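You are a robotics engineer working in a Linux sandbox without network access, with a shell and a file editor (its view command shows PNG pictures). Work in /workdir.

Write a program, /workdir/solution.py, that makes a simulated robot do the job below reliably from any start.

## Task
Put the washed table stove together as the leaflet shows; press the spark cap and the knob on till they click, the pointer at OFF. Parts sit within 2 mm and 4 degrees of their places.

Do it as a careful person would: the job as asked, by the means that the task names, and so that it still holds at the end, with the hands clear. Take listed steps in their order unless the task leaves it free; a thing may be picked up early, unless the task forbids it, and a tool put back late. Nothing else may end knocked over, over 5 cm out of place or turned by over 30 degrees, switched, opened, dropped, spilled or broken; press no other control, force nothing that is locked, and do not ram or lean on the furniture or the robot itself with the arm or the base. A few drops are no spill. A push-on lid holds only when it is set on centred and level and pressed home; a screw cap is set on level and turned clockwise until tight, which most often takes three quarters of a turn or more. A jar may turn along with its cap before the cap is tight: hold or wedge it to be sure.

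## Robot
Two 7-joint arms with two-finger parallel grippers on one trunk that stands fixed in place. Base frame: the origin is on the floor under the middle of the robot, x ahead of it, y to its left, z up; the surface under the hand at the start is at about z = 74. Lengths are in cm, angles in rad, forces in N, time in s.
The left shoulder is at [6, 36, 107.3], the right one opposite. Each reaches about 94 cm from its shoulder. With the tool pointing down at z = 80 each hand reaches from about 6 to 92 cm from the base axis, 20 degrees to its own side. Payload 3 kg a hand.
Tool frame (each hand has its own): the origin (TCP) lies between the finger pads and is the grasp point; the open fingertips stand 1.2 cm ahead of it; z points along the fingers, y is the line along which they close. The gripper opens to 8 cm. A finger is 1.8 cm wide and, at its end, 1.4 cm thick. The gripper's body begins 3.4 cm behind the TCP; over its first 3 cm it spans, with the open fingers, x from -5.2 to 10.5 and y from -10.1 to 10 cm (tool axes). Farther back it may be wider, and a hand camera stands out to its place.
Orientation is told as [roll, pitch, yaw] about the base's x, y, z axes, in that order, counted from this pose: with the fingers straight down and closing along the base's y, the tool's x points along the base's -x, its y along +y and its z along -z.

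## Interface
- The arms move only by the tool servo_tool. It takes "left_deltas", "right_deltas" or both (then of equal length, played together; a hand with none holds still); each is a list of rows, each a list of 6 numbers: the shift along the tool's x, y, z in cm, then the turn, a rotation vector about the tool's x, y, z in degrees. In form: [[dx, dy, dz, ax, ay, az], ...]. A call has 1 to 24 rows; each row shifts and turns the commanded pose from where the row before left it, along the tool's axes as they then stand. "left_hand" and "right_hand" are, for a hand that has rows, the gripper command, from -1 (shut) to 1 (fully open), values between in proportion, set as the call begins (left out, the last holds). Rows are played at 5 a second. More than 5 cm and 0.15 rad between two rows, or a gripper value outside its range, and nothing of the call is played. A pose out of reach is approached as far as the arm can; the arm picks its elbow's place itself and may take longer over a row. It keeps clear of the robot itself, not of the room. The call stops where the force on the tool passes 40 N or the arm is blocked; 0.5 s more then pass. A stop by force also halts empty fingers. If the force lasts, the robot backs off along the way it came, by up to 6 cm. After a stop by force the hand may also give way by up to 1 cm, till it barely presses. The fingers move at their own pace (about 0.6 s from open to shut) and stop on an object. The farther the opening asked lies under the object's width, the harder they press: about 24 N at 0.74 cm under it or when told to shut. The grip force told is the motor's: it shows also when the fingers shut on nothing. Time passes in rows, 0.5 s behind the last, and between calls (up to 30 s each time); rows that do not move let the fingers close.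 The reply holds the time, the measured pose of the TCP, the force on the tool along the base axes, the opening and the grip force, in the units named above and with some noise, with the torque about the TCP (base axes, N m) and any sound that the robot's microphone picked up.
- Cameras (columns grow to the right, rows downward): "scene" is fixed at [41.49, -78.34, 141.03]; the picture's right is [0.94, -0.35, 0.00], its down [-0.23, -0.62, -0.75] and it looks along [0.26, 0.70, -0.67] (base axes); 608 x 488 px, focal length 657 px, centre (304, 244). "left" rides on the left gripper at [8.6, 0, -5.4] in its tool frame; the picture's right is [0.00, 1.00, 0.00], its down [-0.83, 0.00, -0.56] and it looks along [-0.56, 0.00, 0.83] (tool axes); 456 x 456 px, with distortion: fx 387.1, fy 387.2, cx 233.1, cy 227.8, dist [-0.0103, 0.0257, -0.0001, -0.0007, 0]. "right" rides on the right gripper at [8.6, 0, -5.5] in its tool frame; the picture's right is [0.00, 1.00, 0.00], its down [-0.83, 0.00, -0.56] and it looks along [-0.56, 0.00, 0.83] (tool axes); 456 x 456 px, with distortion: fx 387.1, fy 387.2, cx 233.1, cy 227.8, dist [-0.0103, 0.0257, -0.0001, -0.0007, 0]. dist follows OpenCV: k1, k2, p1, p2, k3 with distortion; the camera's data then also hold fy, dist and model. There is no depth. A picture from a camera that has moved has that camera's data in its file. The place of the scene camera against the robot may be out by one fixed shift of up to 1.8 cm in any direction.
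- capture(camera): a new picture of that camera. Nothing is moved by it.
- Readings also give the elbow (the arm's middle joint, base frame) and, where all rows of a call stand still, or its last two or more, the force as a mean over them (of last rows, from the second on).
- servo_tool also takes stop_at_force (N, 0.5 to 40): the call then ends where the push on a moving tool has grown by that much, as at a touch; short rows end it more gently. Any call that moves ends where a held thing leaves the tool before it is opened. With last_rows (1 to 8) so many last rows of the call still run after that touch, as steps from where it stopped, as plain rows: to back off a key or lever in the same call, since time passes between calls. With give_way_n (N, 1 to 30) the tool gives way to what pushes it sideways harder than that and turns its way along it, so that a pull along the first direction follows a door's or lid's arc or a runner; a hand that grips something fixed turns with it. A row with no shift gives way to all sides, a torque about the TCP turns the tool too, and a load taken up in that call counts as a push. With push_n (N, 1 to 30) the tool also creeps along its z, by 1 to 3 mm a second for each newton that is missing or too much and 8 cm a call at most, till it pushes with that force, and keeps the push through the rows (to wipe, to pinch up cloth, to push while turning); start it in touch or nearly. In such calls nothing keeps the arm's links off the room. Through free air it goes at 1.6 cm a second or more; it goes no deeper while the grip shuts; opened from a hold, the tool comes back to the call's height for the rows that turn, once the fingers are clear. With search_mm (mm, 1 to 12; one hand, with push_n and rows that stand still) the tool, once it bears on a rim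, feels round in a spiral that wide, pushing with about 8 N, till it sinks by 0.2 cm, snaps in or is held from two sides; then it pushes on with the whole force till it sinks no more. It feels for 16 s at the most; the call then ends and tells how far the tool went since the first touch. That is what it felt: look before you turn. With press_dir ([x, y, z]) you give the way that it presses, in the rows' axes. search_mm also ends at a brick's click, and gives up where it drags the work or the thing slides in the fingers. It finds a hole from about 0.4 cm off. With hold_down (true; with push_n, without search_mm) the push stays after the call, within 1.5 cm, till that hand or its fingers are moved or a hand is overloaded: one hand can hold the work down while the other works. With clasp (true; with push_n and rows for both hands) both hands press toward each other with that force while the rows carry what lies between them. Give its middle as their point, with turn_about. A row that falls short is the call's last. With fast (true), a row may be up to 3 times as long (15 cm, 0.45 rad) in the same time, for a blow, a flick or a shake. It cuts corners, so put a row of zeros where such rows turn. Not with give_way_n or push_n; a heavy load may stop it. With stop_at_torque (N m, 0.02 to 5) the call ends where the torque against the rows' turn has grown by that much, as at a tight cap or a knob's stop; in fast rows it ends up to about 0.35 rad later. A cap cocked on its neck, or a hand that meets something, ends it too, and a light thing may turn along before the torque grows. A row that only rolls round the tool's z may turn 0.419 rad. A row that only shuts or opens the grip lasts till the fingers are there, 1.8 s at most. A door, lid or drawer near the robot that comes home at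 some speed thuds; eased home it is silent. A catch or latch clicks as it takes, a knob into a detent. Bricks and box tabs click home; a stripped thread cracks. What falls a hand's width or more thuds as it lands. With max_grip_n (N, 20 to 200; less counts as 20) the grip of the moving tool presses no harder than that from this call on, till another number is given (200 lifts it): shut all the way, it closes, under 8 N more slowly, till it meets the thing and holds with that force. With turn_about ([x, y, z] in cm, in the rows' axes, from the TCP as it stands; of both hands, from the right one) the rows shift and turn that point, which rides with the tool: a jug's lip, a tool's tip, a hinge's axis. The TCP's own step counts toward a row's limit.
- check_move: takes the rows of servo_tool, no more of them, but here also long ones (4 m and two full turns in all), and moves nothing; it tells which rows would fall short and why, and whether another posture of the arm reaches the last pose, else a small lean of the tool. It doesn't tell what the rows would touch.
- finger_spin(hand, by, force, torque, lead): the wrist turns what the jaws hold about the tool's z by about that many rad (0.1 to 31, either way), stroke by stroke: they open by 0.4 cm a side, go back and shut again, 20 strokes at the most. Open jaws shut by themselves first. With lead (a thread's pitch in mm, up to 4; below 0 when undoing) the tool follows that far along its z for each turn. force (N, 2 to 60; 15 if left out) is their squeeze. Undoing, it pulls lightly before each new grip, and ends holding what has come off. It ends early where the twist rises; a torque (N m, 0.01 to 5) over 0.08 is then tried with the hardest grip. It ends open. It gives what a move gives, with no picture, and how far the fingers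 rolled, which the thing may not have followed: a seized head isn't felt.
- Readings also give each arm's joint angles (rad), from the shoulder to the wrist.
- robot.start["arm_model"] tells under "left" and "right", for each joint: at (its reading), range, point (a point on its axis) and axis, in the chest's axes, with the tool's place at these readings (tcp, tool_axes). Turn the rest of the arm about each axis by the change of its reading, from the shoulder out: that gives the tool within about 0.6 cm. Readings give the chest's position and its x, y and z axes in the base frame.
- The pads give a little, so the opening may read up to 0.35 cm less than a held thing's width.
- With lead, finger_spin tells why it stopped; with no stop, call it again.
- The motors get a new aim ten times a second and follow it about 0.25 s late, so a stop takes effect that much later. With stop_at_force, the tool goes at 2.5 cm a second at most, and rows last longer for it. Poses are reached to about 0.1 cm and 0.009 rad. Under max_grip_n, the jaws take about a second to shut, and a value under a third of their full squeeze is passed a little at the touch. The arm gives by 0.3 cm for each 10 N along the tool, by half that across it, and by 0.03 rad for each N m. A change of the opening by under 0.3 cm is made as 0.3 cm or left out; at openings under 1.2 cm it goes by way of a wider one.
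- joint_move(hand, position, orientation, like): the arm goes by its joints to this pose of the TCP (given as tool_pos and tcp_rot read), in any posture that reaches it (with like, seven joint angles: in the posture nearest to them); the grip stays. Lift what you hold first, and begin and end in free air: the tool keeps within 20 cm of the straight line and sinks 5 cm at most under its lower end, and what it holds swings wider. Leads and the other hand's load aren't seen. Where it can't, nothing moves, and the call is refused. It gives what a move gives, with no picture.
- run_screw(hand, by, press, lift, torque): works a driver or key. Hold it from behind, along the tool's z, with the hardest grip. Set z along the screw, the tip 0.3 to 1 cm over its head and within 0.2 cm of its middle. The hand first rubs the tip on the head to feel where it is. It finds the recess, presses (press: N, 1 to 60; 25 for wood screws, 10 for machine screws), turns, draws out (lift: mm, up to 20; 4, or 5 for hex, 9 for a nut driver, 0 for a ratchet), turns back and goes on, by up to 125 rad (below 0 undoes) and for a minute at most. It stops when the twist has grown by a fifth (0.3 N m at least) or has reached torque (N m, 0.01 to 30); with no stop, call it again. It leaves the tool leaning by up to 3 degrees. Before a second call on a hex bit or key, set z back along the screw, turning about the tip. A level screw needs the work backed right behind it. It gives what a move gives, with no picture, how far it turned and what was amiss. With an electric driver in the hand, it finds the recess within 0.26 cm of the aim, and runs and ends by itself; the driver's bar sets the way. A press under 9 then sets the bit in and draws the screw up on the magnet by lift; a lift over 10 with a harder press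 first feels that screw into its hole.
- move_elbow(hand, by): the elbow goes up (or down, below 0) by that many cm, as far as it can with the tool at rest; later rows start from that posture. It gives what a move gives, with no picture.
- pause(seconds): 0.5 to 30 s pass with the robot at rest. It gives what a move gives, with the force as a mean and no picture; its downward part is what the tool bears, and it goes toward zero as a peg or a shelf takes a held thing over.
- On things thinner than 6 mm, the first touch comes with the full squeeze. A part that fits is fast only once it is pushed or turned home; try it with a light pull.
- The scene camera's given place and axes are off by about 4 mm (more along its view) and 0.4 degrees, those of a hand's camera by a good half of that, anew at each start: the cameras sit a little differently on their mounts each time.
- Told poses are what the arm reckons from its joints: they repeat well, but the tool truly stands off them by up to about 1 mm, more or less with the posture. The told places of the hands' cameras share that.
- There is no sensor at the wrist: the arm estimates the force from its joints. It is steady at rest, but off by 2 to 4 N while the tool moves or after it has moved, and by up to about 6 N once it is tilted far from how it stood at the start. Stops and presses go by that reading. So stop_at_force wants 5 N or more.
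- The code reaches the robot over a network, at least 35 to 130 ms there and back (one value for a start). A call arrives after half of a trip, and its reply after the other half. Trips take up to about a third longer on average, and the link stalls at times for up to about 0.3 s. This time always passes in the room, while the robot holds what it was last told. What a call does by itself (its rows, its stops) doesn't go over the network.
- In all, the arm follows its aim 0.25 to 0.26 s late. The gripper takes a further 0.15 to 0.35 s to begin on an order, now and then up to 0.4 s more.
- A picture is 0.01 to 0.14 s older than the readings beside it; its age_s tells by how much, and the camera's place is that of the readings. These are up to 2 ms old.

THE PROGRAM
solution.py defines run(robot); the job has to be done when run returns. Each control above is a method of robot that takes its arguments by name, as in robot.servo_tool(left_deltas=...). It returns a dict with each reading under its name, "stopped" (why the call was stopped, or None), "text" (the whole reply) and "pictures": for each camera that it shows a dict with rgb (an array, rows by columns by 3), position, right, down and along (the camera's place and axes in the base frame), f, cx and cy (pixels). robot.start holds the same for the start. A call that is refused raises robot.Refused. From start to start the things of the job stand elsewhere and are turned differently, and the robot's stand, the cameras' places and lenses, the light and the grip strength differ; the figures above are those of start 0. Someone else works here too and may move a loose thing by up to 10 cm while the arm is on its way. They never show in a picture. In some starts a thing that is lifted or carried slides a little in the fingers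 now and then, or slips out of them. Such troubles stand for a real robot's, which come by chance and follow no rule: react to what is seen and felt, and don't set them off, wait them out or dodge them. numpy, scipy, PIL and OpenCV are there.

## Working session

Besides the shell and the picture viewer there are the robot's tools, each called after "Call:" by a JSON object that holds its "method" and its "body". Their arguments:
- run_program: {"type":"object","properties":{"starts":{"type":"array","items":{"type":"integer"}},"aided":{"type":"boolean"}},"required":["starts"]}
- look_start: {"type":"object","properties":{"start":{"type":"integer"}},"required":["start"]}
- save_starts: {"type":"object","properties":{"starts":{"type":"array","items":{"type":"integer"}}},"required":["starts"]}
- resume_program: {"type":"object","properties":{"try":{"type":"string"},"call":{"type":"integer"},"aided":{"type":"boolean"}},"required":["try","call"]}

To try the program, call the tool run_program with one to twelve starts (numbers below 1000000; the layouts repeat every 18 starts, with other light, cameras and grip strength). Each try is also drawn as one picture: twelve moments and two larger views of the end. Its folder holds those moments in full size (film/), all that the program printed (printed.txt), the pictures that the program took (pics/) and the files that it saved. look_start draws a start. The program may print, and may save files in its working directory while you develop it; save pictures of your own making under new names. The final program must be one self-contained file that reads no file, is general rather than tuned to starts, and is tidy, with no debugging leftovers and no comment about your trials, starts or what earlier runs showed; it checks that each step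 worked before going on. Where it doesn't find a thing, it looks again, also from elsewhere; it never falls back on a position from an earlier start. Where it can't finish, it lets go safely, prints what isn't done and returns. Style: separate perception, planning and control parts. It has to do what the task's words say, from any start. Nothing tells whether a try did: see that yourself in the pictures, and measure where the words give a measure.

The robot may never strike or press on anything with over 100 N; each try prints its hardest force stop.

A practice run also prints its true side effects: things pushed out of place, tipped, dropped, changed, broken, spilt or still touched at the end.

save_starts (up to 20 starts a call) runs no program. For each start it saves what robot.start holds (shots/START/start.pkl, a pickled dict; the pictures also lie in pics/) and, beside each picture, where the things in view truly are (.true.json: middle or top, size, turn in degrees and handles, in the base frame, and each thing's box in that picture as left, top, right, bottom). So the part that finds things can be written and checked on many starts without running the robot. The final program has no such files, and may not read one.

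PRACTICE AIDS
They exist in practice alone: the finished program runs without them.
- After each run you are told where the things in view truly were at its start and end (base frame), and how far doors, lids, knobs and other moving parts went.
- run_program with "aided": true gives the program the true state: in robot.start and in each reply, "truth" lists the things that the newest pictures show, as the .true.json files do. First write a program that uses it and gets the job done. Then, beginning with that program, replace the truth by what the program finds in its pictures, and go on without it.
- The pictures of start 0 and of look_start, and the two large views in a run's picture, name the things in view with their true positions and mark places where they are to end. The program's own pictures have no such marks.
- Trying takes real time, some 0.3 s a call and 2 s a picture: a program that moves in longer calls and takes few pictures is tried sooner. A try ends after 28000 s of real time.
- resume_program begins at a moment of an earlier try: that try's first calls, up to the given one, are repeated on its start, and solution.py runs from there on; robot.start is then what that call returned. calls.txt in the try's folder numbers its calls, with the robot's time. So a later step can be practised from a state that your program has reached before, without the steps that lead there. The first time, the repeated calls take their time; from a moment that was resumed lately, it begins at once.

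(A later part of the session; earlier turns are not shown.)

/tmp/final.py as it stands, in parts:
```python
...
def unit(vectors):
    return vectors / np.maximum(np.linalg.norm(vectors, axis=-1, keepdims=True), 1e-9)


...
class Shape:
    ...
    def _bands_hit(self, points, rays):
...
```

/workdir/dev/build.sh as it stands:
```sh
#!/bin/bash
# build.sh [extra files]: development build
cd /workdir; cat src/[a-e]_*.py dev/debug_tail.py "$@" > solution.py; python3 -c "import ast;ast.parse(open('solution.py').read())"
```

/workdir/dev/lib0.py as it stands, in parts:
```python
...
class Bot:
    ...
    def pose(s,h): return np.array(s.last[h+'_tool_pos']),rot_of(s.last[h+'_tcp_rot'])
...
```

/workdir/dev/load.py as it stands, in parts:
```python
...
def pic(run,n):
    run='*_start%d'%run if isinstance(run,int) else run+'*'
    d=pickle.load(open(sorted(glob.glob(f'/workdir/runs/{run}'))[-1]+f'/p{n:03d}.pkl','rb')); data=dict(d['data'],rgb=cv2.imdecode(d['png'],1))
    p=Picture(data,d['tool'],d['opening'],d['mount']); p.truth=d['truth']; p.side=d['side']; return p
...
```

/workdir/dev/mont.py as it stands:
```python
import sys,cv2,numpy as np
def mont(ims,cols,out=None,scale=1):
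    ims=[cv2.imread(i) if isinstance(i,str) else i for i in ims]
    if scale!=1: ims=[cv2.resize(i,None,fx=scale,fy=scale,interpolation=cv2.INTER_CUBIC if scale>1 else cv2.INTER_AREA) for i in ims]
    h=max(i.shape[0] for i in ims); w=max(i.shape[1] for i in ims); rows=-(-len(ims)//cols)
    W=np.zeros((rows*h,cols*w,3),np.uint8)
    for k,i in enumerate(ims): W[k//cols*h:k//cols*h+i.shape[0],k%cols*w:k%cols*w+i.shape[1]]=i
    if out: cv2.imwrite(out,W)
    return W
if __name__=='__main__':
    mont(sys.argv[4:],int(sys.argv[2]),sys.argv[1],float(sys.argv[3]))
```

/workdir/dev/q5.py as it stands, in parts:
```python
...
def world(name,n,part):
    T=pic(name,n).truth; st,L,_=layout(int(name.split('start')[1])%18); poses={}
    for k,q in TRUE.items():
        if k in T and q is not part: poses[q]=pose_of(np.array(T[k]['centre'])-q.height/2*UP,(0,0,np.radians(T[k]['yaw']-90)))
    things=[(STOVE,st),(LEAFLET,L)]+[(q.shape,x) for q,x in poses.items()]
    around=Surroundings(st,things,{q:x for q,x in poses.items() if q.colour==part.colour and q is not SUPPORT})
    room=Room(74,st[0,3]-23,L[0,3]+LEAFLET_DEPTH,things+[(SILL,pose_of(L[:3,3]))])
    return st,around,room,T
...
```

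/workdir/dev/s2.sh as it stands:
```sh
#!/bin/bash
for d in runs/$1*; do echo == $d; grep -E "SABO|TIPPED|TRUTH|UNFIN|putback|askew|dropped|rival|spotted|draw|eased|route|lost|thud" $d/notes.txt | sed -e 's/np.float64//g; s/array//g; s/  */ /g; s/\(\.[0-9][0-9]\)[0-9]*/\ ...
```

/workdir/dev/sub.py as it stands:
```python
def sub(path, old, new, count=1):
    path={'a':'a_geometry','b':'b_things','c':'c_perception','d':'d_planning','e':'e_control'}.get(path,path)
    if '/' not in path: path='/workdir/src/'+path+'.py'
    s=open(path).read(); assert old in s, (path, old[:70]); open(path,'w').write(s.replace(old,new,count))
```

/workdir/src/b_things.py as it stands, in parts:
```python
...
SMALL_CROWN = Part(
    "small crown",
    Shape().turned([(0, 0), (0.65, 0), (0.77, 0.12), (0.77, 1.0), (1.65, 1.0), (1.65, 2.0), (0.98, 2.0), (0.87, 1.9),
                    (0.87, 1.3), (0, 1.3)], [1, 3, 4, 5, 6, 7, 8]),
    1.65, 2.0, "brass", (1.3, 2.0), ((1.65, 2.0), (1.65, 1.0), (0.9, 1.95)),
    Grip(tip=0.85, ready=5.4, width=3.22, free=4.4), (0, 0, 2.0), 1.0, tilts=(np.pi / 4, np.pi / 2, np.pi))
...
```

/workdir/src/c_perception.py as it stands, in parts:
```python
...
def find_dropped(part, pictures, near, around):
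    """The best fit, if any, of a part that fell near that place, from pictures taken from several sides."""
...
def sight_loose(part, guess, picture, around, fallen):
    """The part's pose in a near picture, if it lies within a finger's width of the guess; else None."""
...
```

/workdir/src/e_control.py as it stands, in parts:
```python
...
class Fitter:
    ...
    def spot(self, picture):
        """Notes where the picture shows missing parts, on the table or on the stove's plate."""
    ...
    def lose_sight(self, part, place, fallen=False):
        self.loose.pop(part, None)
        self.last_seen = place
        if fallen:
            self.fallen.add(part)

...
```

```bash
cd /workdir && sed -n 330,660p src/c_perception.py
```

```text
    """The knob's pose turned so that its x axis runs along the white pointer, and the pointer's contrast."""
    angles = np.radians(np.arange(0, 360, 0.5))
    spokes = np.stack([circle(radius, KNOB.height, len(angles)) for radius in np.linspace(0.8, 1.65, 8)])
    light = sample(picture.tones.mean(2), picture.project(carry(pose, spokes))).mean(0)
    stripe = light - np.maximum(np.roll(light, 40), np.roll(light, -40))
    peak = np.convolve(np.tile(stripe, 3), np.hanning(25), "same")[720:1440].argmax()
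    near = (peak + np.arange(-30, 31)) % 720
    weights = np.maximum(light[near] - (light[peak] - 0.6 * max(stripe[peak], 0.01)), 0)
    angle = angles[peak] + np.radians(0.5) * (np.arange(-30, 31) @ weights) / weights.sum()
    return pose @ spin(angle), stripe[peak]


def part_freedom(part, freedom):
    return freedom * (1, 1, 1, 1, 1, part.period > 0)


def with_pointer(part, found, pictures, freedom, others):
    """The knob's fit made anew along its pointer; any other part's fit as it is."""
    if part is not KNOB or is_tipped(found.pose):
        return found
    return fit(KNOB.shape, pointer_of(found.pose, pictures[0])[0], pictures, freedom, others, (3, 2, 1.5))


def turned_right(part, pose, picture, others):
    """The pan support's pose turned so that its arms lie as in the picture; any other part's as it is."""
    if part is not SUPPORT:
        return pose
    poses = [pose @ spin(angle) for angle in np.arange(0, part.period, 0.025)]
    return poses[agreement(part.shape, poses, [picture], others).argmax()]


def identify(part, place, picture, others):
    """The fit of the part standing about there, or None if the picture shows something else."""
    guess = turned_right(part, pose_of(place), picture, others)
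    if not colour_fits(part, guess, picture, others):
        return None
    found = fit(part.shape, guess, [picture], part_freedom(part, SLIDING), others, (3, 2, 1.5))
    if part in (KNOB, DISC):
        as_knob = found if part is KNOB else fit(KNOB.shape, guess, [picture], SLIDING)
        if (pointer_of(as_knob.pose, picture)[1] > 0.25) != (part is KNOB):
            return None
    return with_pointer(part, found, [picture], SLIDING, others)


def overlap(part, pose, other, other_pose):
    return np.linalg.norm(pose[:2, 3] - other_pose[:2, 3]) < part.radius + other.radius - 1


def find_parts(parts, pictures, floor, others, known):
    """The poses of those parts that stand on a level floor, clear of the known ones."""
    claims = []
    for picture in pictures:
        plan = Plan(picture, *ground_in_view(picture, floor))
        for part in parts:
            scores = np.mean([plan.circle_scores(radius, floor + height) for radius, height in part.rims], axis=0)
            for place, _ in plan.peaks(scores, 6, 0.17):
                rim = circle(part.radius, floor + part.height / 2, 24) + (*place, 0)
                found = picture.shows(rim, others).mean() > 0.6 and identify(part, (*place, floor), picture, others)
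                if found and found.backing > BORNE_OUT:
                    claims.append((part, found))
    # The plainest shapes also match pieces of the others, so they choose last.
    claims.sort(key=lambda claim: (claim[0] is BEZEL, claim[0] is DISC, -claim[1].backing))
    poses = {}
    for part, found in claims:
        if part not in poses and not any(overlap(part, found.pose, *taken) for taken in {**known, **poses}.items()):
            poses[part] = found.pose
    return poses


@dataclass
class Surroundings:
    """The things among which a part is looked for, and the poses of the other parts of its colour."""
    stove: np.ndarray
    things: list
    alike: dict

    def is_vacant(self, place):
        return floor_at(self.stove, place) is not None and all(
            np.linalg.norm(place[:2] - pose[:2, 3]) > (0.9 if part.grip.inside else part.radius)
            for part, pose in self.alike.items())

    def is_on_floor(self, place):
        return self.is_vacant(place) and abs(floor_at(self.stove, place) - place[2]) < 0.1

    def is_taken(self, place):
        """Whether the place lies within one of the parts that look alike."""
        return any(np.linalg.norm(carry(pose, part.shape.skin) - place, axis=1).min() < 0.55
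                   for part, pose in self.alike.items())

    def admits(self, part, pose, slack=0.3):
        """Whether the part could lie in that pose, neither in the air nor sunk into the table or the stove."""
        skin = carry(inverse(self.stove) @ pose, part.shape.skin)
        heights = skin[:, 2] + PLATE_HEIGHT * ~lies_in(PLATE, skin, slack)
        return -slack < heights.min() < 4.5 and self.is_vacant(pose[:3, 3])


def best_of(fits):
    return max(fits, key=lambda found: found.backing, default=None)


def fit_near(part, guess, pictures, others, freedom, changes=np.zeros((1, 6))):
    """The part's best fit near the guess. Its colour, its pointer and how much of it shows count for the backing."""
    if not is_tipped(guess):
        freedom = part_freedom(part, freedom)
    found = locate(part.bare_shape, guess, pictures, changes, freedom, others, 4)
    found = with_pointer(part, found, pictures, freedom, others)
    unhidden = sum(len(picture.outline(part.shape, found.pose)[0]) for picture in pictures)
    found.backing *= min(found.count / (0.7 * unhidden + 1), 1)
    if not any(colour_fits(part, found.pose, picture, others) for picture in pictures):
        found.backing *= 0.6
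    for picture in pictures:
        if part is KNOB and unit(picture.eye - part.middle(found.pose)) @ found.pose[:3, 2] > 0.35:
            found.backing += (0.12 if pointer_of(found.pose, picture)[1] > 0.25 else -0.2) / len(pictures)
    return found


def fits_askew(part, guess, pictures, around):
    """The part's fit, if there is one, however it leans and however far from the first camera it lies."""
    ray = unit(pictures[0].eye - part.middle(guess))
    poses = [shifted(guess, length * ray) for length in (0, *np.arange(-0.9, 3.1, 0.15))]
    guess = poses[agreement(part.bare_shape, poses, pictures[1:] or pictures, around.things).argmax()]
    changes = offsets_within((0.45, 0.15), (0.45, 0.15), (0.3, 0.3), (0.18, 0.09), (0.18, 0.09))
    found = fit_near(part, guess, pictures, around.things, LOOSE, changes)
    found.backing -= 0.05  # the more freely a shape moves, the more easily it fits
    return [found] if around.admits(part, found.pose) else []


def slot_height(pose, picture):
    """How high on the large crown's wall its flame slots show."""
    eye, heights = carry(inverse(pose), picture.eye), np.linspace(0.1, 1.4, 53)
    facing = pose @ spin(np.arctan2(eye[1], eye[0]) - 0.8)
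    wall = np.stack([circle(LARGE_CROWN.rims[0][0], height, 1440)[:370] for height in heights])
    light = sample(picture.tones.mean(2), picture.project(carry(facing, wall)))
    ripple = np.abs(light - cv2.blur(light, (25, 1))).mean(1)
    weights = np.maximum(ripple - ripple.max() / 2, 1e-9)
    return weights @ heights / weights.sum()


def either_side(part, found, pictures, around):
    """The fit of a part that seems upright, turned over if its slots sit low or its underside shows."""
    if found.pose[2, 2] < 0.3:
        return found
    over = found.pose @ pose_of((0, 0, part.rims[0][1] + part.rims[1][1]), (np.pi, 0, 0))
    if part is LARGE_CROWN and np.linalg.norm(pictures[0].eye - over[:3, 3]) < 20:
        note("slots", slot_height(found.pose, pictures[0]))
        return Fit(over, found.backing, found.count) if slot_height(found.pose, pictures[0]) < 0.71 else found
    if part in UNDERSIDES:
        rival = fit_near(part, over, pictures, around.things, LOOSE, offsets_within(*[(0.6, 0.15)] * 3))
        underside = judge(UNDERSIDES[part], rival.pose, pictures, around.things)
        note("underside", part.name, underside.backing, rival.backing, found.backing)
        if underside.backing + max(rival.backing - found.backing, 0) > 0.33:
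            return Fit(rival.pose, max(rival.backing, found.backing), rival.count)
    return found


def fit_fallen(part, place, picture, others):
    """The best fit among all the ways in which the part can lie on a level floor about that place."""
    changes, fits = offsets_within(*[(0.4 + 0.6 * part.radius, 0.16)] * 2), []
    for tilt in (0, *part.tilts):
        starts = []
        for turn in YAWS[:1 if tilt in (0, np.pi) else None]:
            poses = [nudged(pose_of(place, (0, 0, turn)) @ part.lying(tilt), change) for change in changes]
            scores = agreement(part.bare_shape, poses, [picture], others)
            starts.append((scores.max(), poses[scores.argmax()]))
        starts.sort(key=lambda start: -start[0])
        fits += [fit_near(part, start, [picture], others, ROLLING) for _, start in starts[:4]]
    return best_of(fits)


def fits_on_floor(part, picture, floor, around):
    """Fits of the part at vacant places on a level floor. One that can tip over is looked for in other ways, too."""
    fits = [fit_near(part, pose, [picture], around.things, SLIDING)
            for pose in find_parts([part], [picture], floor, around.things, {}).values()
            if around.is_on_floor(pose[:3, 3])]
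    if part.tilts:
        plan, middle = Plan(picture, *ground_in_view(picture, floor)), (part.radius + part.height / 2) / 2
        scores = plan.blob_scores(HUES[part.colour], part.radius, floor + middle) if part.colour in HUES else \
            np.mean([plan.circle_scores(radius, floor + part.height - height) for radius, height in part.rims], axis=0)
        places = [np.array([*place, floor]) for place, _ in plan.peaks(scores, 30, 0.08)]
        places = [place for place in places
                  if around.is_on_floor(place) and picture.shows(place[None] + middle * UP, around.things)[0]]
        fallen = [fit_fallen(part, place, picture, around.things) for place in places[:2]]
        fits += [found for found in fallen if not around.is_taken(part.middle(found.pose))]
    return fits


def leaning_planes(part, near, stove):
    """Yields tilted frames near the place, each with the levels in it at which a leaning part's foot may lie."""
    step, steps = (0.14, 5) if part.radius > 2.5 else (0.21, 2)
    for ring in range(steps + 1):
        for tilt in circle(ring * step, 0, max(6 * ring, 1)):
            yield pose_of(near, tilt), np.arange(-1.5, 5.6, 0.5)
    # A wide part can also stand steeply against the plate's edge.
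    for outward in circle(1, 0, 4) if part.radius > 3 else ():
        edge = np.clip(carry(inverse(stove), near)[:2] + 100 * outward[:2], *PLATE)
        for tilt in np.arange(0.5, 1.3, 0.11):
            yield stove @ pose_of((*edge, 0), tilt * np.cross(UP, outward)), (-1, -0.5, 0)


def leaning_guesses(part, pictures, near, around):
    """The likeliest poses of a part that leans on other things, within a hand's width of that place."""
    size, starts = part.radius + 8, []
    for frame, levels in leaning_planes(part, near, around.stove):
        plan = Plan(pictures[0].within(frame), (-size, -size), (size, size))
        for level in levels:
            scores = np.mean([plan.circle_scores(radius, level + height) for radius, height in part.rims], axis=0)
            starts += [(score, frame @ pose_of((*place, level))) for place, score in plan.peaks(scores, 3, 0.12)]
    starts = [pose for _, pose in sorted(starts, key=lambda start: -start[0])
              if around.admits(part, pose, 2.2 if part is SUPPORT else 0.9)]
    guesses = []
    for pose in starts[:40 if part is SUPPORT else 500]:
        pose = turned_right(part, pose, pictures[0], around.things)
        if colour_fits(part, pose, pictures[0], around.things):
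            poses = [shifted(pose, length * unit(pictures[0].eye - pose[:3, 3])) for length in (0, -0.2, 0.2)]
            guesses.append((agreement(part.bare_shape, poses, pictures, around.things).max(), pose))
    distinct = []
    for _, pose in sorted(guesses, key=lambda guess: -guess[0]):
        if not any(is_near(pose, other, 1.0, 0.25) for other in distinct):
            distinct.append(pose)
    return distinct[:4]


def tumbled_guesses(part, seen, pictures, others):
    """The likeliest poses, at any attitude, of a small part that the first picture shows about at that pose."""
    middle, starts = part.middle(seen), []
    shifts = [length * unit(pictures[0].eye - middle) + pictures[0].camera[:3, :3] @ aside[:3]
              for length in (0, -0.4, 0.4, 0.8, 1.2, 1.6, 2.0) for aside in offsets_within((0.5, 0.25), (0.5, 0.25))]
    for tilt in np.linspace(0, np.pi, 10):
        for turn in circle(tilt, 0, int(16 * np.sin(tilt)) + 1):
            tumbled = pose_of(middle, turn) @ pose_of(-part.height / 2 * UP)
            poses = [shifted(tumbled, shift) for shift in shifts]
            scores = agreement(part.bare_shape, poses, pictures, others)
            starts.append((scores.max(), poses[scores.argmax()]))
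    return [pose for _, pose in sorted(starts, key=lambda start: -start[0])[:3]]


def find_dropped(part, pictures, near, around):
    """The best fit, if any, of a part that fell near that place, from pictures taken from several sides."""
    fits = []
    for first, floor in itertools.product(pictures, floors_of(around.stove)):
        views = [first] + [picture for picture in pictures if picture is not first]
        for seen in fits_on_floor(part, first, floor, around):
            if seen.backing > 0.35:
                fits.append(fit_near(part, seen.pose, views, around.things, ROLLING))
                fits += fits_askew(part, seen.pose, views, around)
    if not any(found.backing > 0.6 for found in fits):
        tumbled = tumbled_guesses(part, best_of(fits).pose, pictures, around.things) if fits and part.tilts else []
        for guess in tumbled + leaning_guesses(part, pictures, near, around):
            fits += fits_askew(part, guess, pictures, around)
    note("dropped", part.name, " ".join(f"{part.middle(f.pose)} {tilt_of(f.pose):.2f}:{f.backing:.2f}"
                                        for f in sorted(fits, key=lambda f: -f.backing)[:3]), len(fits))
    return either_side(part, best_of(fits), pictures, around) if fits else None


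def sight_loose(part, guess, picture, around, fallen):
    """The part's pose in a near picture, if it lies within a finger's width of the guess; else None."""
    turns = (0.06, 0.02) if part is SUPPORT else (0.15, 0.15) if is_tipped(guess) else None
    changes = offsets_within((1.2, 0.15), (1.2, 0.15), None, None, None, turns)
    found = fit_near(part, guess, [picture], around.things, SLIDING + (0, 0, 0.04, 0, 0, 0), changes)
    note("standing", part.name, found.pose[:3, 3], heading(found.pose), found.backing, found.count)
    if fallen:
        rivals = [found] + fits_askew(part, found.pose, [picture], around)
        if part.tilts:
            place = np.array([*part.middle(guess)[:2], part.lowest(guess)])
            rivals.append(fit_fallen(part, place, picture, around.things))
        if best_of(rivals).backing > found.backing + 0.06:
            found = best_of(rivals)
            note("rival", found.pose[:3, 3], tilt_of(found.pose), found.backing)
        found = either_side(part, found, [picture], around)
    return found.pose if found.backing > BORNE_OUT else None


def sight_held(part, guess, picture):
    """The held part's pose in the tool's frame, or None if the picture does not show it there."""
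    view = picture.within(picture.tool)
    found = fit(part.shape, guess, [view], part_freedom(part, np.array([0.1, 0.06, 0.03, 0.015, 0.02, 0.02])))
    changes = offsets_within((0.9, 0.15), None, (0.75, 0.15), None, (0.3, 0.06))
    slid = locate(part.shape, guess, [view], changes, part_freedom(part, LOOSE * (1, 0.2, 1, 0.5, 1, 0.3)))
    note("held", part.name, found.pose[:3, 3], turn_between(guess, found.pose), found.backing, found.count,
         "slid", slid.pose[:3, 3], turn_between(guess, slid.pose), slid.backing)
    if slid.backing > found.backing + 0.07:
        found = slid
    return found.pose if found.backing > 0.3 else None


def sight_stove(view, others):
    """The stove's fit in a near picture that is told in the frame where the stove is expected."""
    return locate(STOVE, np.eye(4), [view], offsets_within((0.4, 0.1), (0.4, 0.1)),
                  np.array([0.05, 0.05, 0.02, 0, 0, 0.003]), others, tries=2)


def is_perched(part, pose):
    """Whether the part lies on its seat's rim; one that is pressed on may stand higher until then."""
    return pose[2, 3] - part.seat[2] > (part.entry - 0.15 if part.clicks else 0.28) or tilt_of(pose) > 0.06


def shows_brass(part, pose, view, others):
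    """Whether brass shows where the part's top face would be."""
    face = carry(pose, circle(*part.face, 32))
    _, green, blue = sample(view.tones, view.project(face[view.shows(face, others)])).T
    return np.sum(green - blue > 0.16) > 0.3 * len(green)


def sight_seated(part, view, others):
    """The part's pose in the stove's frame, if it lies on or close to its seat."""
    def best_fit(changes, freedom):
        shape = DISC_TOP if part is DISC and any(other is RING.shape for other, _ in others) else part.bare_shape
        found = locate(shape, part.home, [view], changes, part_freedom(part, freedom), others, 4)
        return with_pointer(part, found, [view], freedom, others)

    changes = offsets_within((1.0, 0.2), (1.0, 0.2), (0.6, 0.2), (0.09, 0.09), (0.09, 0.09))
    anyhow = best_fit(changes + (0, 0, 0.5, 0, 0, 0), LOOSE)
    changes = offsets_within((0.3, 0.075), (0.3, 0.075), None, None, None, (0.06, 0.02) if part.period else None)
    seated = best_fit(changes, np.array([0.2, 0.2, 0.01, 0.002, 0.002, 0.05]))
    note("seated", part.name, seated.pose[:3, 3] - part.seat, heading(seated.pose), seated.backing, seated.count,
         "anyhow", anyhow.pose[:3, 3] - part.seat, tilt_of(anyhow.pose), anyhow.backing)
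    proud = is_perched(part, anyhow.pose) or anyhow.pose[2, 3] > part.seat[2] + 0.28
    found = anyhow if anyhow.backing > seated.backing + (0.07 if proud else 0.15) else seated
    # A bare crown has nearly the outline of the black part that covers it.
    if part in (DISC, RING) and shows_brass(part, found.pose, view, others):
        return None
    return found.pose if max(seated.backing, anyhow.backing) > 0.52 else None
```

```bash
cd /workdir/dev && cat y9.py; python3 y9.py 040_start242:33 040_start242:34 040_start242:37 040_start242:52; python3 - <<'E'
from load import *
for n in (34,37,43,52):
    p=pic('040_start242',n); print(n,p.side,p.tool[:3,3],p.tool[:3,:3].round(2).tolist(),p.opening,p.eye)
E
```

```text
from load import *
ims=[]
for run in sys.argv[1:]:
    run,*n=run.split(':'); d=glob.glob(f'/workdir/runs/{run}')[0]
    n=int(n[0]) if n else len(glob.glob(d+'/p*.pkl'))-2
    ims.append(draw(pic(run,n),[],440))
while len(ims)%3: ims.append(ims[0]*0)
cv2.imwrite('m1.png',np.vstack([np.hstack(ims[i:i+3]) for i in range(0,len(ims),3)]))Traceback (most recent call last):
  File "<stdin>", line 3, in <module>
AttributeError: 'Picture' object has no attribute 'opening'
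```

View /workdir/dev/m1.png

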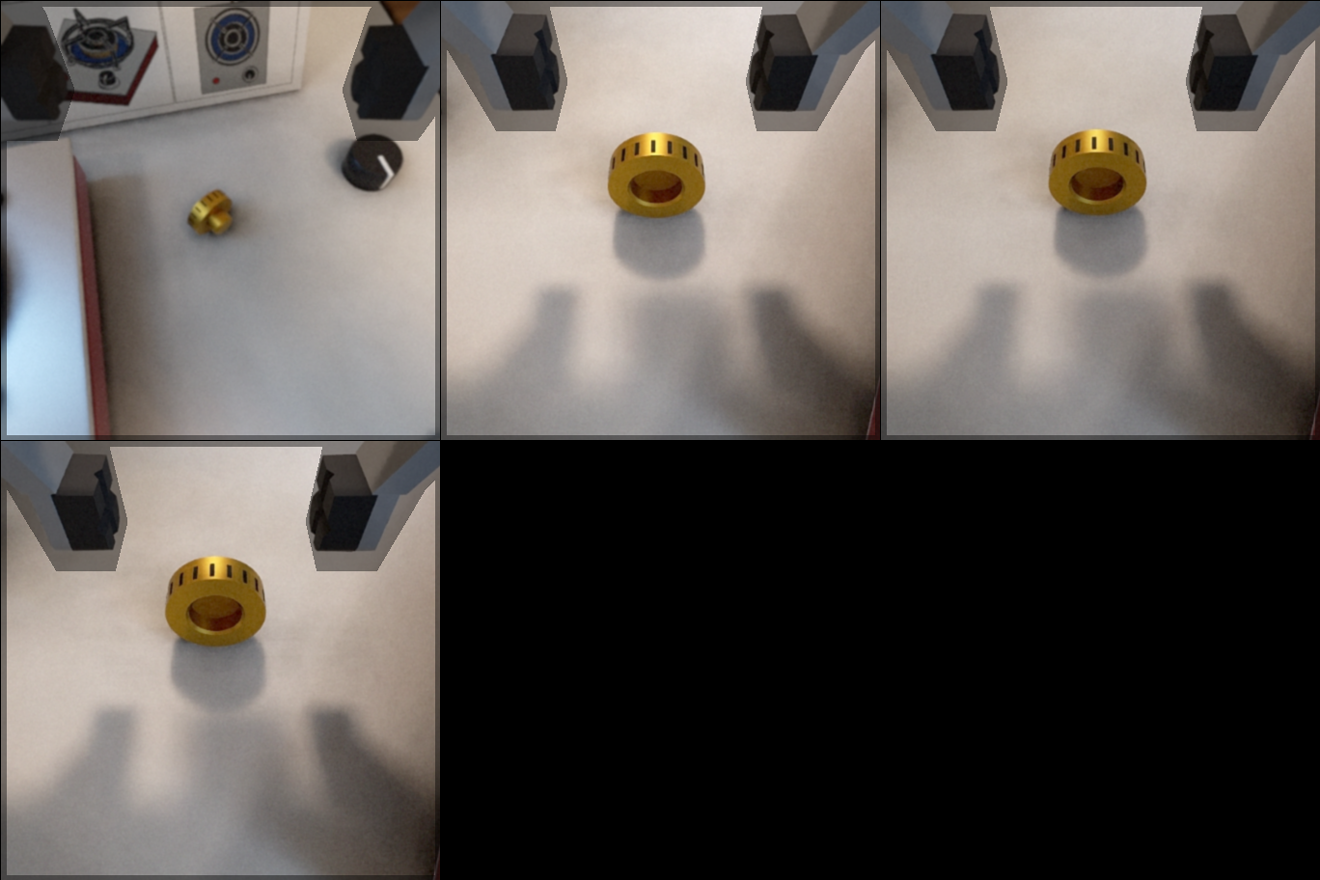

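```bash
cd /workdir/dev && cat > q13.py <<'E'
from q5 import *
name='040_start242'
st,around,room,T=world(name,33,SMALL_CROWN)
f=find_dropped(SMALL_CROWN,[pic(name,33),pic(name,32)],np.array([59,-3,74.]),around)
for n in (34,37,52): print(n, sight_loose(SMALL_CROWN,f.pose,pic(name,n),around,True) is not None)
E
echo before; python3 q13.py
cat > p28.py <<'E'
from sub import sub
sub('a','''        rays = unit(eye - points)
        hidden = np.zeros(len(points), bool)
''','''        rays, lengths = unit(eye - points), np.linalg.norm(eye - points, axis=1)
        hidden = np.zeros(len(points), bool)
''')
sub('a','hidden |= self._bands_hit(points, rays)','hidden |= self._bands_hit(points, rays, lengths[:, None])')
sub('a','hidden |= leave > np.maximum(enter, 0) + 0.03','hidden |= np.minimum(leave, lengths) > np.maximum(enter, 0) + 0.03')
sub('a','def _bands_hit(self, points, rays):','def _bands_hit(self, points, rays, lengths):')
sub('a','hit = flat & (t > 0.03) & ((radius','hit = flat & (t > 0.03) & (t < lengths) & ((radius')
sub('a','hit |= ~flat & (t > 0.03) & ((z','hit |= ~flat & (t > 0.03) & (t < lengths) & ((z')
E
python3 p28.py; echo after; python3 q13.py
```

```text
before
dropped small crown [59.14 -2.86 75.65] 1.57:0.69 [59.14 -2.86 75.65] 1.57:0.68 [59.14 -2.86 75.67] 1.56:0.63 4
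standing small crown [58.23 -3.32 75.65] 0.528 0.206 25
34 False
standing small crown [58.19 -3.32 75.65] 0.52 0.139 18
37 False
standing small crown [58.23 -3.24 75.65] 0.531 0.004 4
52 False
after
dropped small crown [59.14 -2.86 75.65] 1.57:0.69 [59.14 -2.86 75.65] 1.57:0.68 [59.14 -2.86 75.67] 1.56:0.63 4
standing small crown [58.27 -3.29 75.72] 0.529 0.9 155
34 True
standing small crown [58.23 -3.3  75.72] 0.522 0.872 155
37 True
standing small crown [58.25 -3.28 75.72] 0.522 0.863 155
52 True
```

```bash
cd /workdir && for s in 235 238 240 248 249; do d=runs/040_start$s; echo == $s; grep -E "SABO|UNFIN|putback|hand-over|draw|eased|route|unwind" $d/notes.txt | sed -e 's/np.float64//g; s/array//g; s/  */ /g; s/\(\.[0-9][0-9]\)[0-9]*/\1/g' | cut -c1-110 | awk '{print $1,$4,$5,$6,$7}' | tr '\n' ';'; echo; done; sed -n 1,200p src/c_perception.py
```

```text
== 235
[113s SABOTAGE release spill dish;[214s SABOTAGE release burner body;[228s unwind left [ 38.28;[346s SABOTAGE release flame disc;[437s SABOTAGE release large crown;[609s eased large crown [-0.51;[620s eased large crown [-0.30;[635s eased large crown [;[660s SABOTAGE release flame ring;[786s hand-over flame ring [-0.14;[811s putback flame ring [;[832s unwind right [ 37.9;[902s SABOTAGE release pan support;[1037s SABOTAGE release bezel 0.64;
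== 238
[109s SABOTAGE release spill dish;[178s SABOTAGE release small crown;[354s SABOTAGE release flame ring;[553s eased flame disc [;[577s SABOTAGE release pan support;[1063s SABOTAGE release bezel 0.90;[1183s SABOTAGE release spark cap;[1347s eased flame disc [;
== 240
[119s SABOTAGE release spill dish;[212s SABOTAGE release burner body;[374s SABOTAGE release large crown;[520s eased large crown [;[533s eased large crown [;[598s eased flame ring [-0.40;[611s eased flame ring [-0.10;[626s eased flame disc [-0.18;[651s SABOTAGE release pan support;[928s SABOTAGE release spark cap;[1040s SABOTAGE release knob 0.91;[1055s unwind right [ 37.84;[1465s putback knob [ 63.79;[1506s putback knob [ 63.59;
== 248
[101s SABOTAGE release spill dish;[190s SABOTAGE release burner body;[264s SABOTAGE release small crown;[327s putback small crown [;[385s putback small crown [;[520s SABOTAGE release large crown;[654s SABOTAGE release flame ring;[1089s eased flame ring [-0.07;[1118s SABOTAGE release pan support;[1309s unwind left [ 38.05;[1380s SABOTAGE release knob 0.62;[1481s eased flame disc [-0.18;
== 249
[109s SABOTAGE release spill dish;[171s route failed right True;[350s eased large crown [-0.14;[388s SABOTAGE release flame ring;[545s SABOTAGE release pan support;[716s SABOTAGE release bezel 0.72;[792s putback bezel [ 66.85;[877s SABOTAGE release spark cap;[974s SABOTAGE release knob 0.25;[1065s eased flame disc [-0.14;[1083s eased flame ring [;[1097s eased flame ring [-0.03;


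# ======================================================================================
# Perception
# ======================================================================================

# How far a fit may stray from its first guess: three shifts, then three turns.
SLIDING = np.array([0.5, 0.5, 0, 0, 0, 0.1])
ROLLING = np.array([0.5, 0.5, 0, 0, 0, 0.3])
LOOSE = np.array([0.5, 0.5, 0.5, 0.1, 0.1, 0.1])
BORNE_OUT = 0.4
HUES = {"red": (1, -1, 0), "brass": (0.3, 0.7, -1), "black": (-1 / 3, -1 / 3, -1 / 3)}


def camera_pose(data):
    left, _, right = np.linalg.svd(np.array([data["right"], data["down"], data["along"]], float).T)
    return pose_of(data["position"], left @ right)


def sample(image, pixels):
    """The image's values at pixel positions of any array shape."""
    flat = np.asarray(pixels, np.float32).reshape(-1, 2)
    rows = np.vstack([flat, np.zeros((512 - len(flat) % 512, 2), np.float32)]).reshape(-1, 512, 2)
    values = cv2.remap(image, rows, None, cv2.INTER_LINEAR, borderMode=cv2.BORDER_CONSTANT)
    return values.reshape(-1, *image.shape[2:])[:len(flat)].reshape(*pixels.shape[:-1], *image.shape[2:])


def edge_field(tones, faint):
    """For each pixel, the doubled angle of the edge through it, as a vector no longer than 1."""
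    gx, gy = (cv2.Scharr(tones, -1, *order, scale=1 / 16) for order in ((1, 0), (0, 1)))
    xx, yy, xy = (gx * gx).sum(2), (gy * gy).sum(2), (gx * gy).sum(2)
    return np.dstack([xx - yy, 2 * xy]) / (xx + yy + faint ** 2)[..., None]


class Picture:
    """A hand camera's picture, with the pose of the hand that took it."""

    def __init__(self, data, tool, opening, mount_error):
        self.lens = np.array([[data["f"], 0, data["cx"]], [0, data.get("fy", data["f"]), data["cy"]]])
        self.distortion = data.get("dist", np.zeros(5))
        self.tool, self.told = tool, camera_pose(data)
        self.camera = self.told @ mount_error
        levels = data["rgb"].astype(np.float32) + 25
        self.tones, self.light = (cv2.GaussianBlur(image, (0, 0), 0.7) for image in (np.log(levels), levels ** 1.5))
        self.open_view = self._beside_fingers(opening)
        self.field = edge_field(self.tones, 0.08) * self.open_view[..., None]

    def _beside_fingers(self, opening):
        mask = np.zeros(self.tones.shape[:2], np.float32)
        mask[4:-4, 4:-4] = 1
        for side in (-1, 1):
            for levels in (((1.3, 0, 1.45), (-0.9, 0, 1.7)), ((-0.9, 0, 1.7), (-3.0, 0.8, 2.7))):
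                corners = [(x, side * (opening / 2 + y), z) for z, *span in levels for y in span for x in (-1, 1)]
                hull = cv2.convexHull(self.project(carry(self.tool, corners)).astype(np.int32))
                cv2.fillConvexPoly(mask, hull, 0)
        return cv2.erode(mask, np.ones((5, 5), np.uint8))

    def within(self, frame):
        """The same picture with its poses told in another frame."""
        view = copy.copy(self)
        view.camera, view.tool = inverse(frame) @ self.camera, inverse(frame) @ self.tool
        return view

    @property
    def eye(self):
        return self.camera[:3, 3]

    def project(self, points, camera=None):
        local = carry(inverse(self.camera if camera is None else camera), points)
        depth = np.maximum(local[..., 2], 1e-3)
        x, y = np.clip(local[..., 0] / depth, -3, 3), np.clip(local[..., 1] / depth, -3, 3)
        k1, k2, p1, p2, k3 = self.distortion
        r2 = x * x + y * y
        radial = 1 + r2 * (k1 + r2 * (k2 + r2 * k3))
        return np.stack([x * radial + 2 * p1 * x * y + p2 * (r2 + 2 * x * x),
                         y * radial + 2 * p2 * x * y + p1 * (r2 + 2 * y * y), np.ones_like(x)], -1) @ self.lens.T

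    def normals(self, points, tangents):
        """Where edge points show, and the direction across the edge there."""
        pixels = self.project(points)
        along = unit(self.project(points + 0.01 * tangents) - pixels)
        return pixels, along[..., ::-1] * (1, -1)

    def shows(self, points, others=()):
        """Which of the points are in view and hidden neither by the fingers nor by the others."""
        seen = sample(self.open_view, self.project(points)) > 0.99
        for shape, pose in others:
            if seen.any():
                seen[seen] = ~shape.hides(carry(inverse(pose), points[seen]), carry(inverse(pose), self.eye))
        return seen

    def outline(self, shape, pose, others=()):
        """The shape's edge points in view and their directions, in the shape's frame."""
        points, tangents = shape.outline(carry(inverse(pose), self.eye))
        seen = self.shows(carry(pose, points), others)
        return points[seen], tangents[seen]

    def nearest_edges(self, pixels, normals, reach):
        """For each pixel, how far along its normal an edge lies, and how clear that edge is."""
        steps = np.arange(-reach - 1, reach + 1.01, 0.5)
        along = normals[:, ::-1] * (1, -1)
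        profile = sum(sample(self.light, (pixels + aside * along)[:, None] + steps[:, None] * normals[:, None])
                      for aside in (-1, 0, 1))
        profile /= 1.5 * profile.mean(1, keepdims=True) + 1
        slope = np.linalg.norm(profile[:, 2:] - profile[:, :-2], axis=-1)
        before, middle, after, steps = slope[:, :-2], slope[:, 1:-1], slope[:, 2:], steps[2:-2]
        merit = (middle >= before) * (middle > after) * np.sqrt(middle) * np.exp(-1.4 * (steps / reach) ** 2)
        best = np.arange(len(pixels)), merit.argmax(1)
        bend = np.minimum(before[best] - 2 * middle[best] + after[best], -1e-6)
        offsets = steps[best[1]] + np.clip(0.25 * (before[best] - after[best]) / bend, -0.25, 0.25)
        return offsets, np.clip((middle[best] - 0.025) / 0.075, 0, 1) * (merit[best] > 0)


@dataclass
class Fit:
    pose: np.ndarray
    backing: float  # the share of the shape's edges in view that the pictures bear out
    count: int      # how many edge points were in view


def agreement(shape, poses, pictures, others=()):
    """How well the pictures' edges run along the shape's at each pose; the first decides what is in view."""
    poses, total, count = np.array(poses), np.zeros(len(poses)), 0
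    for picture in pictures:
        points, tangents = picture.outline(shape, poses[0], others)
        count += len(points)
        for first in range(0, len(poses) if len(points) else 0, 64):
            batch = poses[first:first + 64]
            turns = batch[:, :3, :3].transpose(0, 2, 1)
            pixels, normals = picture.normals(points @ turns + batch[:, None, :3, 3], tangents @ turns)
            field, nx, ny = sample(picture.field, pixels), normals[..., 0], normals[..., 1]
            total[first:first + 64] += (field[..., 0] * (nx * nx - ny * ny) + field[..., 1] * 2 * nx * ny).sum(1)
    return total / max(count, 1)


def edge_matches(shape, pose, pictures, others, reach):
    """Yields, picture by picture, edge points of the shape and the picture's edges nearest to them."""
    for picture in pictures:
        points, tangents = picture.outline(shape, pose, others)
        if len(points):
            pixels, normals = picture.normals(carry(pose, points), tangents @ pose[:3, :3].T)
            yield (picture, points, pixels, normals, *picture.nearest_edges(pixels, normals, reach))


def judge(shape, pose, pictures, others=()):
    votes = [np.zeros(0)]
    for picture, _, pixels, normals, offsets, clarity in edge_matches(shape, pose, pictures, others, 3):
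        field = unit(sample(picture.field, pixels + offsets[:, None] * normals))
        aligned = field[:, 0] * (normals[:, 0] ** 2 - normals[:, 1] ** 2) + field[:, 1] * 2 * normals.prod(1)
        votes.append(np.sqrt(clarity) * np.clip(2 * aligned - 0.8, 0, 1) / (1 + offsets ** 4))
    votes = np.concatenate(votes)
    return Fit(pose, votes.sum() / max(len(votes), 20), len(votes))


def fit(shape, guess, pictures, freedom, others=(), reaches=(4, 3, 2, 1.5), mount_freedom=np.zeros(6)):
    """Moves the shape onto the pictures' edges. With mount_freedom, the pictures' cameras move too."""
    spread = np.concatenate([freedom, mount_freedom])
    free, state = np.flatnonzero(spread), np.zeros(12)
    cameras = {picture: picture.camera for picture in pictures}

    def misses(trial):
        pose, mount = nudged(guess, trial[:6]), pose_of(trial[6:9], trial[9:])
        gaps = [((picture.project(carry(pose, points), cameras[picture] @ mount) - pixels) * normals).sum(1) - offsets
                for picture, points, pixels, normals, offsets, _ in matches]
        return np.concatenate(gaps)

    for reach in reaches:
        matches = list(edge_matches(shape, nudged(guess, state[:6]), pictures, others, reach))
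        if not matches:
            break
        clarity = np.concatenate([match[-1] for match in matches])
        for _ in range(2):
            gaps = misses(state)
            slopes = np.stack([(misses(state + 1e-5 * np.eye(12)[i]) - gaps) / 1e-5 for i in free], 1)
            weighted = slopes.T * clarity / (1 + (gaps / (0.3 * reach)) ** 2)
            stiffness = 1 / spread[free] ** 2
            state[free] -= np.linalg.solve(weighted @ slopes + np.diag(stiffness),
                                           weighted @ gaps + stiffness * state[free])
        for picture in pictures:
            picture.camera = cameras[picture] @ pose_of(state[6:9], state[9:])
    return judge(shape, nudged(guess, state[:6]), pictures, others)


def offsets_within(*spans):
    """A grid of pose changes, the null change first; each span is a half range and a step, or None."""
    axes = [np.arange(-span[0], span[0] + 1e-6, span[1]) if span else [0] for span in spans]
    return np.array([[0] * 6, *itertools.product(*axes, *[[0]] * (6 - len(spans)))], float)


def locate(shape, guess, pictures, changes, freedom, others=(), tries=3):
    """The best fit among those begun at the guess and at the most promising changes of it."""
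    poses = [nudged(guess, change) for change in changes]
    scores, fits = agreement(shape, poses, pictures, others), []
    best = 0
    for _ in range(min(tries, len(poses))):
        fits.append(fit(shape, poses[best], pictures, freedom, others))
        near = np.linalg.norm((changes - changes[best]) * (1, 1, 1, 5, 5, 5), axis=1) < 0.25
        scores[near] = -1
        best = scores.argmax()
    return max(fits, key=lambda found: found.backing)
```

```bash
cd /workdir/dev && cat > p29.py <<'E'
from sub import sub
sub('e','''        if seen is None:
            self.lose_sight(part, pose[:3, 3])
            self.spot(picture)
            return None
''','''        if seen is None:
            if part in self.fallen:
                arm.reach.missed.append(tool)
            self.lose_sight(part, pose[:3, 3])
            self.spot(picture)
            return None
''')
sub('d','self.missed = []  # poses that it set out for and did not get to','self.missed = []  # poses that it did not get to, or from which it did not see what it came for')
E
python3 p29.py; cd ..; sed -n 200,330p src/c_perception.py; bash dev/build.sh; cp -r src src_bak29
```

```text
    return max(fits, key=lambda found: found.backing)


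def calibrate(pictures, guess):
    """The stove's fit and the error in the camera's told place on the hand, from several views."""
    spread = np.array([0.5, 0.5, 0.02, 0.001, 0.001, 0.03, 0.25, 0.25, 0.4, 0.005, 0.005, 0.004])
    marks = np.array([(*place, 0.5) for place in (*SOCKETS, SPINDLE, SPARK_STEM, (0, 0))])
    sightings = []
    for picture in pictures:
        changes = offsets_within((1.35, 0.135), (1.35, 0.135), (1.2, 0.3))
        seen = locate(STOVE, guess, [picture], changes, LOOSE * (1, 1, 1, 0.1, 0.1, 0.3), tries=4)
        shown = picture.shows(carry(seen.pose, marks))
        sightings.append((picture, marks[shown], picture.project(carry(seen.pose, marks[shown]))))

    def misses(state):
        pose, mount = nudged(guess, state[:6]), pose_of(state[6:9], state[9:])
        gaps = [picture.project(carry(pose, points), picture.camera @ mount) - pixels
                for picture, points, pixels in sightings]
        return np.concatenate([np.concatenate(gaps).ravel(), state / spread])

    state = least_squares(misses, np.zeros(12), loss="soft_l1", x_scale=spread).x
    for picture in pictures:
        picture.camera = picture.camera @ pose_of(state[6:9], state[9:])
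    found = fit(STOVE, nudged(guess, state[:6]), pictures, spread[:6], (), (3, 2, 1.5, 1.5), spread[6:])
    return found, inverse(pictures[0].told) @ pictures[0].camera


class Plan:
    """A picture seen from straight above, in which level circles are searched."""
    CELL = 0.125

    def __init__(self, picture, low, high):
        self.picture, self.low, self.fields = picture, np.asarray(low, float), {}
        axes = [np.arange(start, end, self.CELL) for start, end in zip(low, high)]
        self.grid = np.stack(np.meshgrid(*axes), -1)

    def circle_scores(self, radius, height):
        """For each cell, how well a circle about it at that height is borne out."""
        level = round(height * 4) / 4
        if level not in self.fields:
            pixels = self.picture.project(np.dstack([self.grid, np.full(self.grid.shape[:2], level)]))
            seen = cv2.erode(sample(self.picture.open_view, pixels), np.ones((3, 3), np.uint8))
            self.fields[level] = edge_field(sample(self.picture.tones, pixels), 0.06) * seen[..., None]
        size = int(radius / self.CELL) + 3
        y, x = np.mgrid[-size:size + 1, -size:size + 1]
        ring = np.exp(-0.5 * ((np.hypot(x, y) - radius / self.CELL) / 0.8) ** 2)
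        kernels = ring / ring.sum() * np.array([np.cos(2 * np.arctan2(y, x)), np.sin(2 * np.arctan2(y, x))])
        return sum(cv2.filter2D(self.fields[level][..., i], -1, kernels[i], borderType=cv2.BORDER_CONSTANT)
                   for i in range(2))

    def blob_scores(self, hue, radius, height):
        """For each cell, how much more of the hue lies within the radius than on most sides of it."""
        pixels = self.picture.project(np.dstack([self.grid, np.full(self.grid.shape[:2], height)]))
        seen, amount = sample(self.picture.open_view, pixels), sample(self.picture.tones @ np.float32(hue), pixels)
        amount, weight = (cv2.GaussianBlur(image, (0, 0), 0.45 * radius / self.CELL) for image in (amount * seen, seen))
        amount /= weight + 1e-3
        steps = np.round(circle(1.8 * radius / self.CELL, 0, 8)[:, :2]).astype(int)
        around = np.sort([np.roll(np.where(weight > 0.2, amount, np.inf), step, (0, 1)) for step in steps], axis=0)
        return np.maximum(amount - around[4], 0) * seen

    def peaks(self, scores, count, least):
        """The places and scores of the highest local maxima."""
        rows, columns = np.nonzero((scores >= cv2.dilate(scores, np.ones((9, 9), np.uint8))) & (scores > least))
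        order = np.argsort(-scores[rows, columns])[:count]
        return [(self.grid[rows[i], columns[i]], scores[rows[i], columns[i]]) for i in order]


def ground_in_view(picture, height, distance=62):
    """The corners of the level area that the picture shows from near enough."""
    across = np.linspace(-0.6, 0.6, 9)
    rays = unit(np.array([(u, v, 1) for u in across for v in across])) @ picture.camera[:3, :3].T
    lengths = np.minimum((picture.eye[2] - height) / np.maximum(-rays[:, 2], 1e-3), distance)
    ends = picture.eye[:2] + rays[:, :2] * lengths[:, None]
    return ends.min(0) - 1, ends.max(0) + 1


def find_stove(pictures, plate):
    """The stove, known by the square of its sockets; its controls face the robot."""
    guesses = []
    for picture in pictures:
        plan = Plan(picture, *ground_in_view(picture, plate))
        sockets = plan.circle_scores(0.9, plate + 0.25) + plan.circle_scores(0.55, plate + 0.25)
        places = [place for place, _ in plan.peaks(sockets, 14, 0.5)]
        for first, second in itertools.permutations(places, 2):
            side = second - first
            if abs(np.linalg.norm(side) - 11) < 0.6:
                middle = (first + second + side[::-1] * (-1, 1)) / 2
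                guesses.append(pose_of((*middle, plate), (0, 0, wrapped(np.arctan2(side[1], side[0]), np.pi / 2))))
    guesses.sort(key=lambda guess: -agreement(STOVE, [guess], pictures)[0])
    fits = [fit(STOVE, guess, [picture], SLIDING + (0, 0, 0.5, 0, 0, 0))
            for guess in guesses[:6] for picture in pictures]
    return max(fits, key=lambda found: found.backing * min(found.count, 250), default=None)


def find_leaflet(pictures, stove):
    """The leaflet, known by the lines between its panels; it stands behind the stove."""
    guess = stove @ pose_of((16, 0, -PLATE_HEIGHT))
    changes = offsets_within((7, 0.35), (21, 0.35))
    for _ in range(2):
        poses = [nudged(guess, change) for change in changes]
        guess = poses[agreement(LEAFLET, poses, pictures).argmax()]
        changes = offsets_within((0.9, 0.15), (0.6, 0.15), None, None, None, (0.09, 0.01))
    return judge(LEAFLET, guess, pictures)


def find_far_edge(pictures, leaflet, others):
    """The x at which the worktop ends, or at least the one up to which the leaflet stands on it."""
    poses = [pose_of(leaflet[:3, 3] + (LEAFLET_DEPTH + x, 0, 0)) for x in np.arange(-0.5, 6, 0.1)]
    scores = agreement(FAR_EDGE, poses, pictures, others)
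    note("edge", poses[scores.argmax()][0, 3], scores.max())
    return poses[scores.argmax() if scores.max() > 0.15 else 0][0, 3]


def colour_fits(part, pose, picture, others):
    """Whether the picture has the part's colour where the part would show, compared with what lies around it."""
    own, around = carry(pose, part.shape.skin), circle(part.radius + 1.2, 0, 32) + part.middle(pose)
    own, around = (sample(picture.tones, picture.project(points[picture.shows(points, [(part.shape, pose), *hiding])]))
                   for points, hiding in ((own, others), (around, ())))
    if min(len(own), len(around)) < 6:
        return False
    red, green, blue = own.T
    colour = ("brass" if np.median(green - blue) > 0.24 else
              "red" if np.median(red - green) > 0.24 else
              "blue" if np.median(blue - red) > 0.22 else "plain")
    if part.colour == "black":
        return colour in ("plain", "blue") and np.percentile(around, 75) - np.percentile(own, 35) > 0.42
    return colour == part.colour or part.colour == "chrome" or (part.colour == "grey" and colour in ("plain", "blue"))


def pointer_of(pose, picture):
    """The knob's pose turned so that its x axis runs along the white pointer, and the pointer's contrast."""
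```

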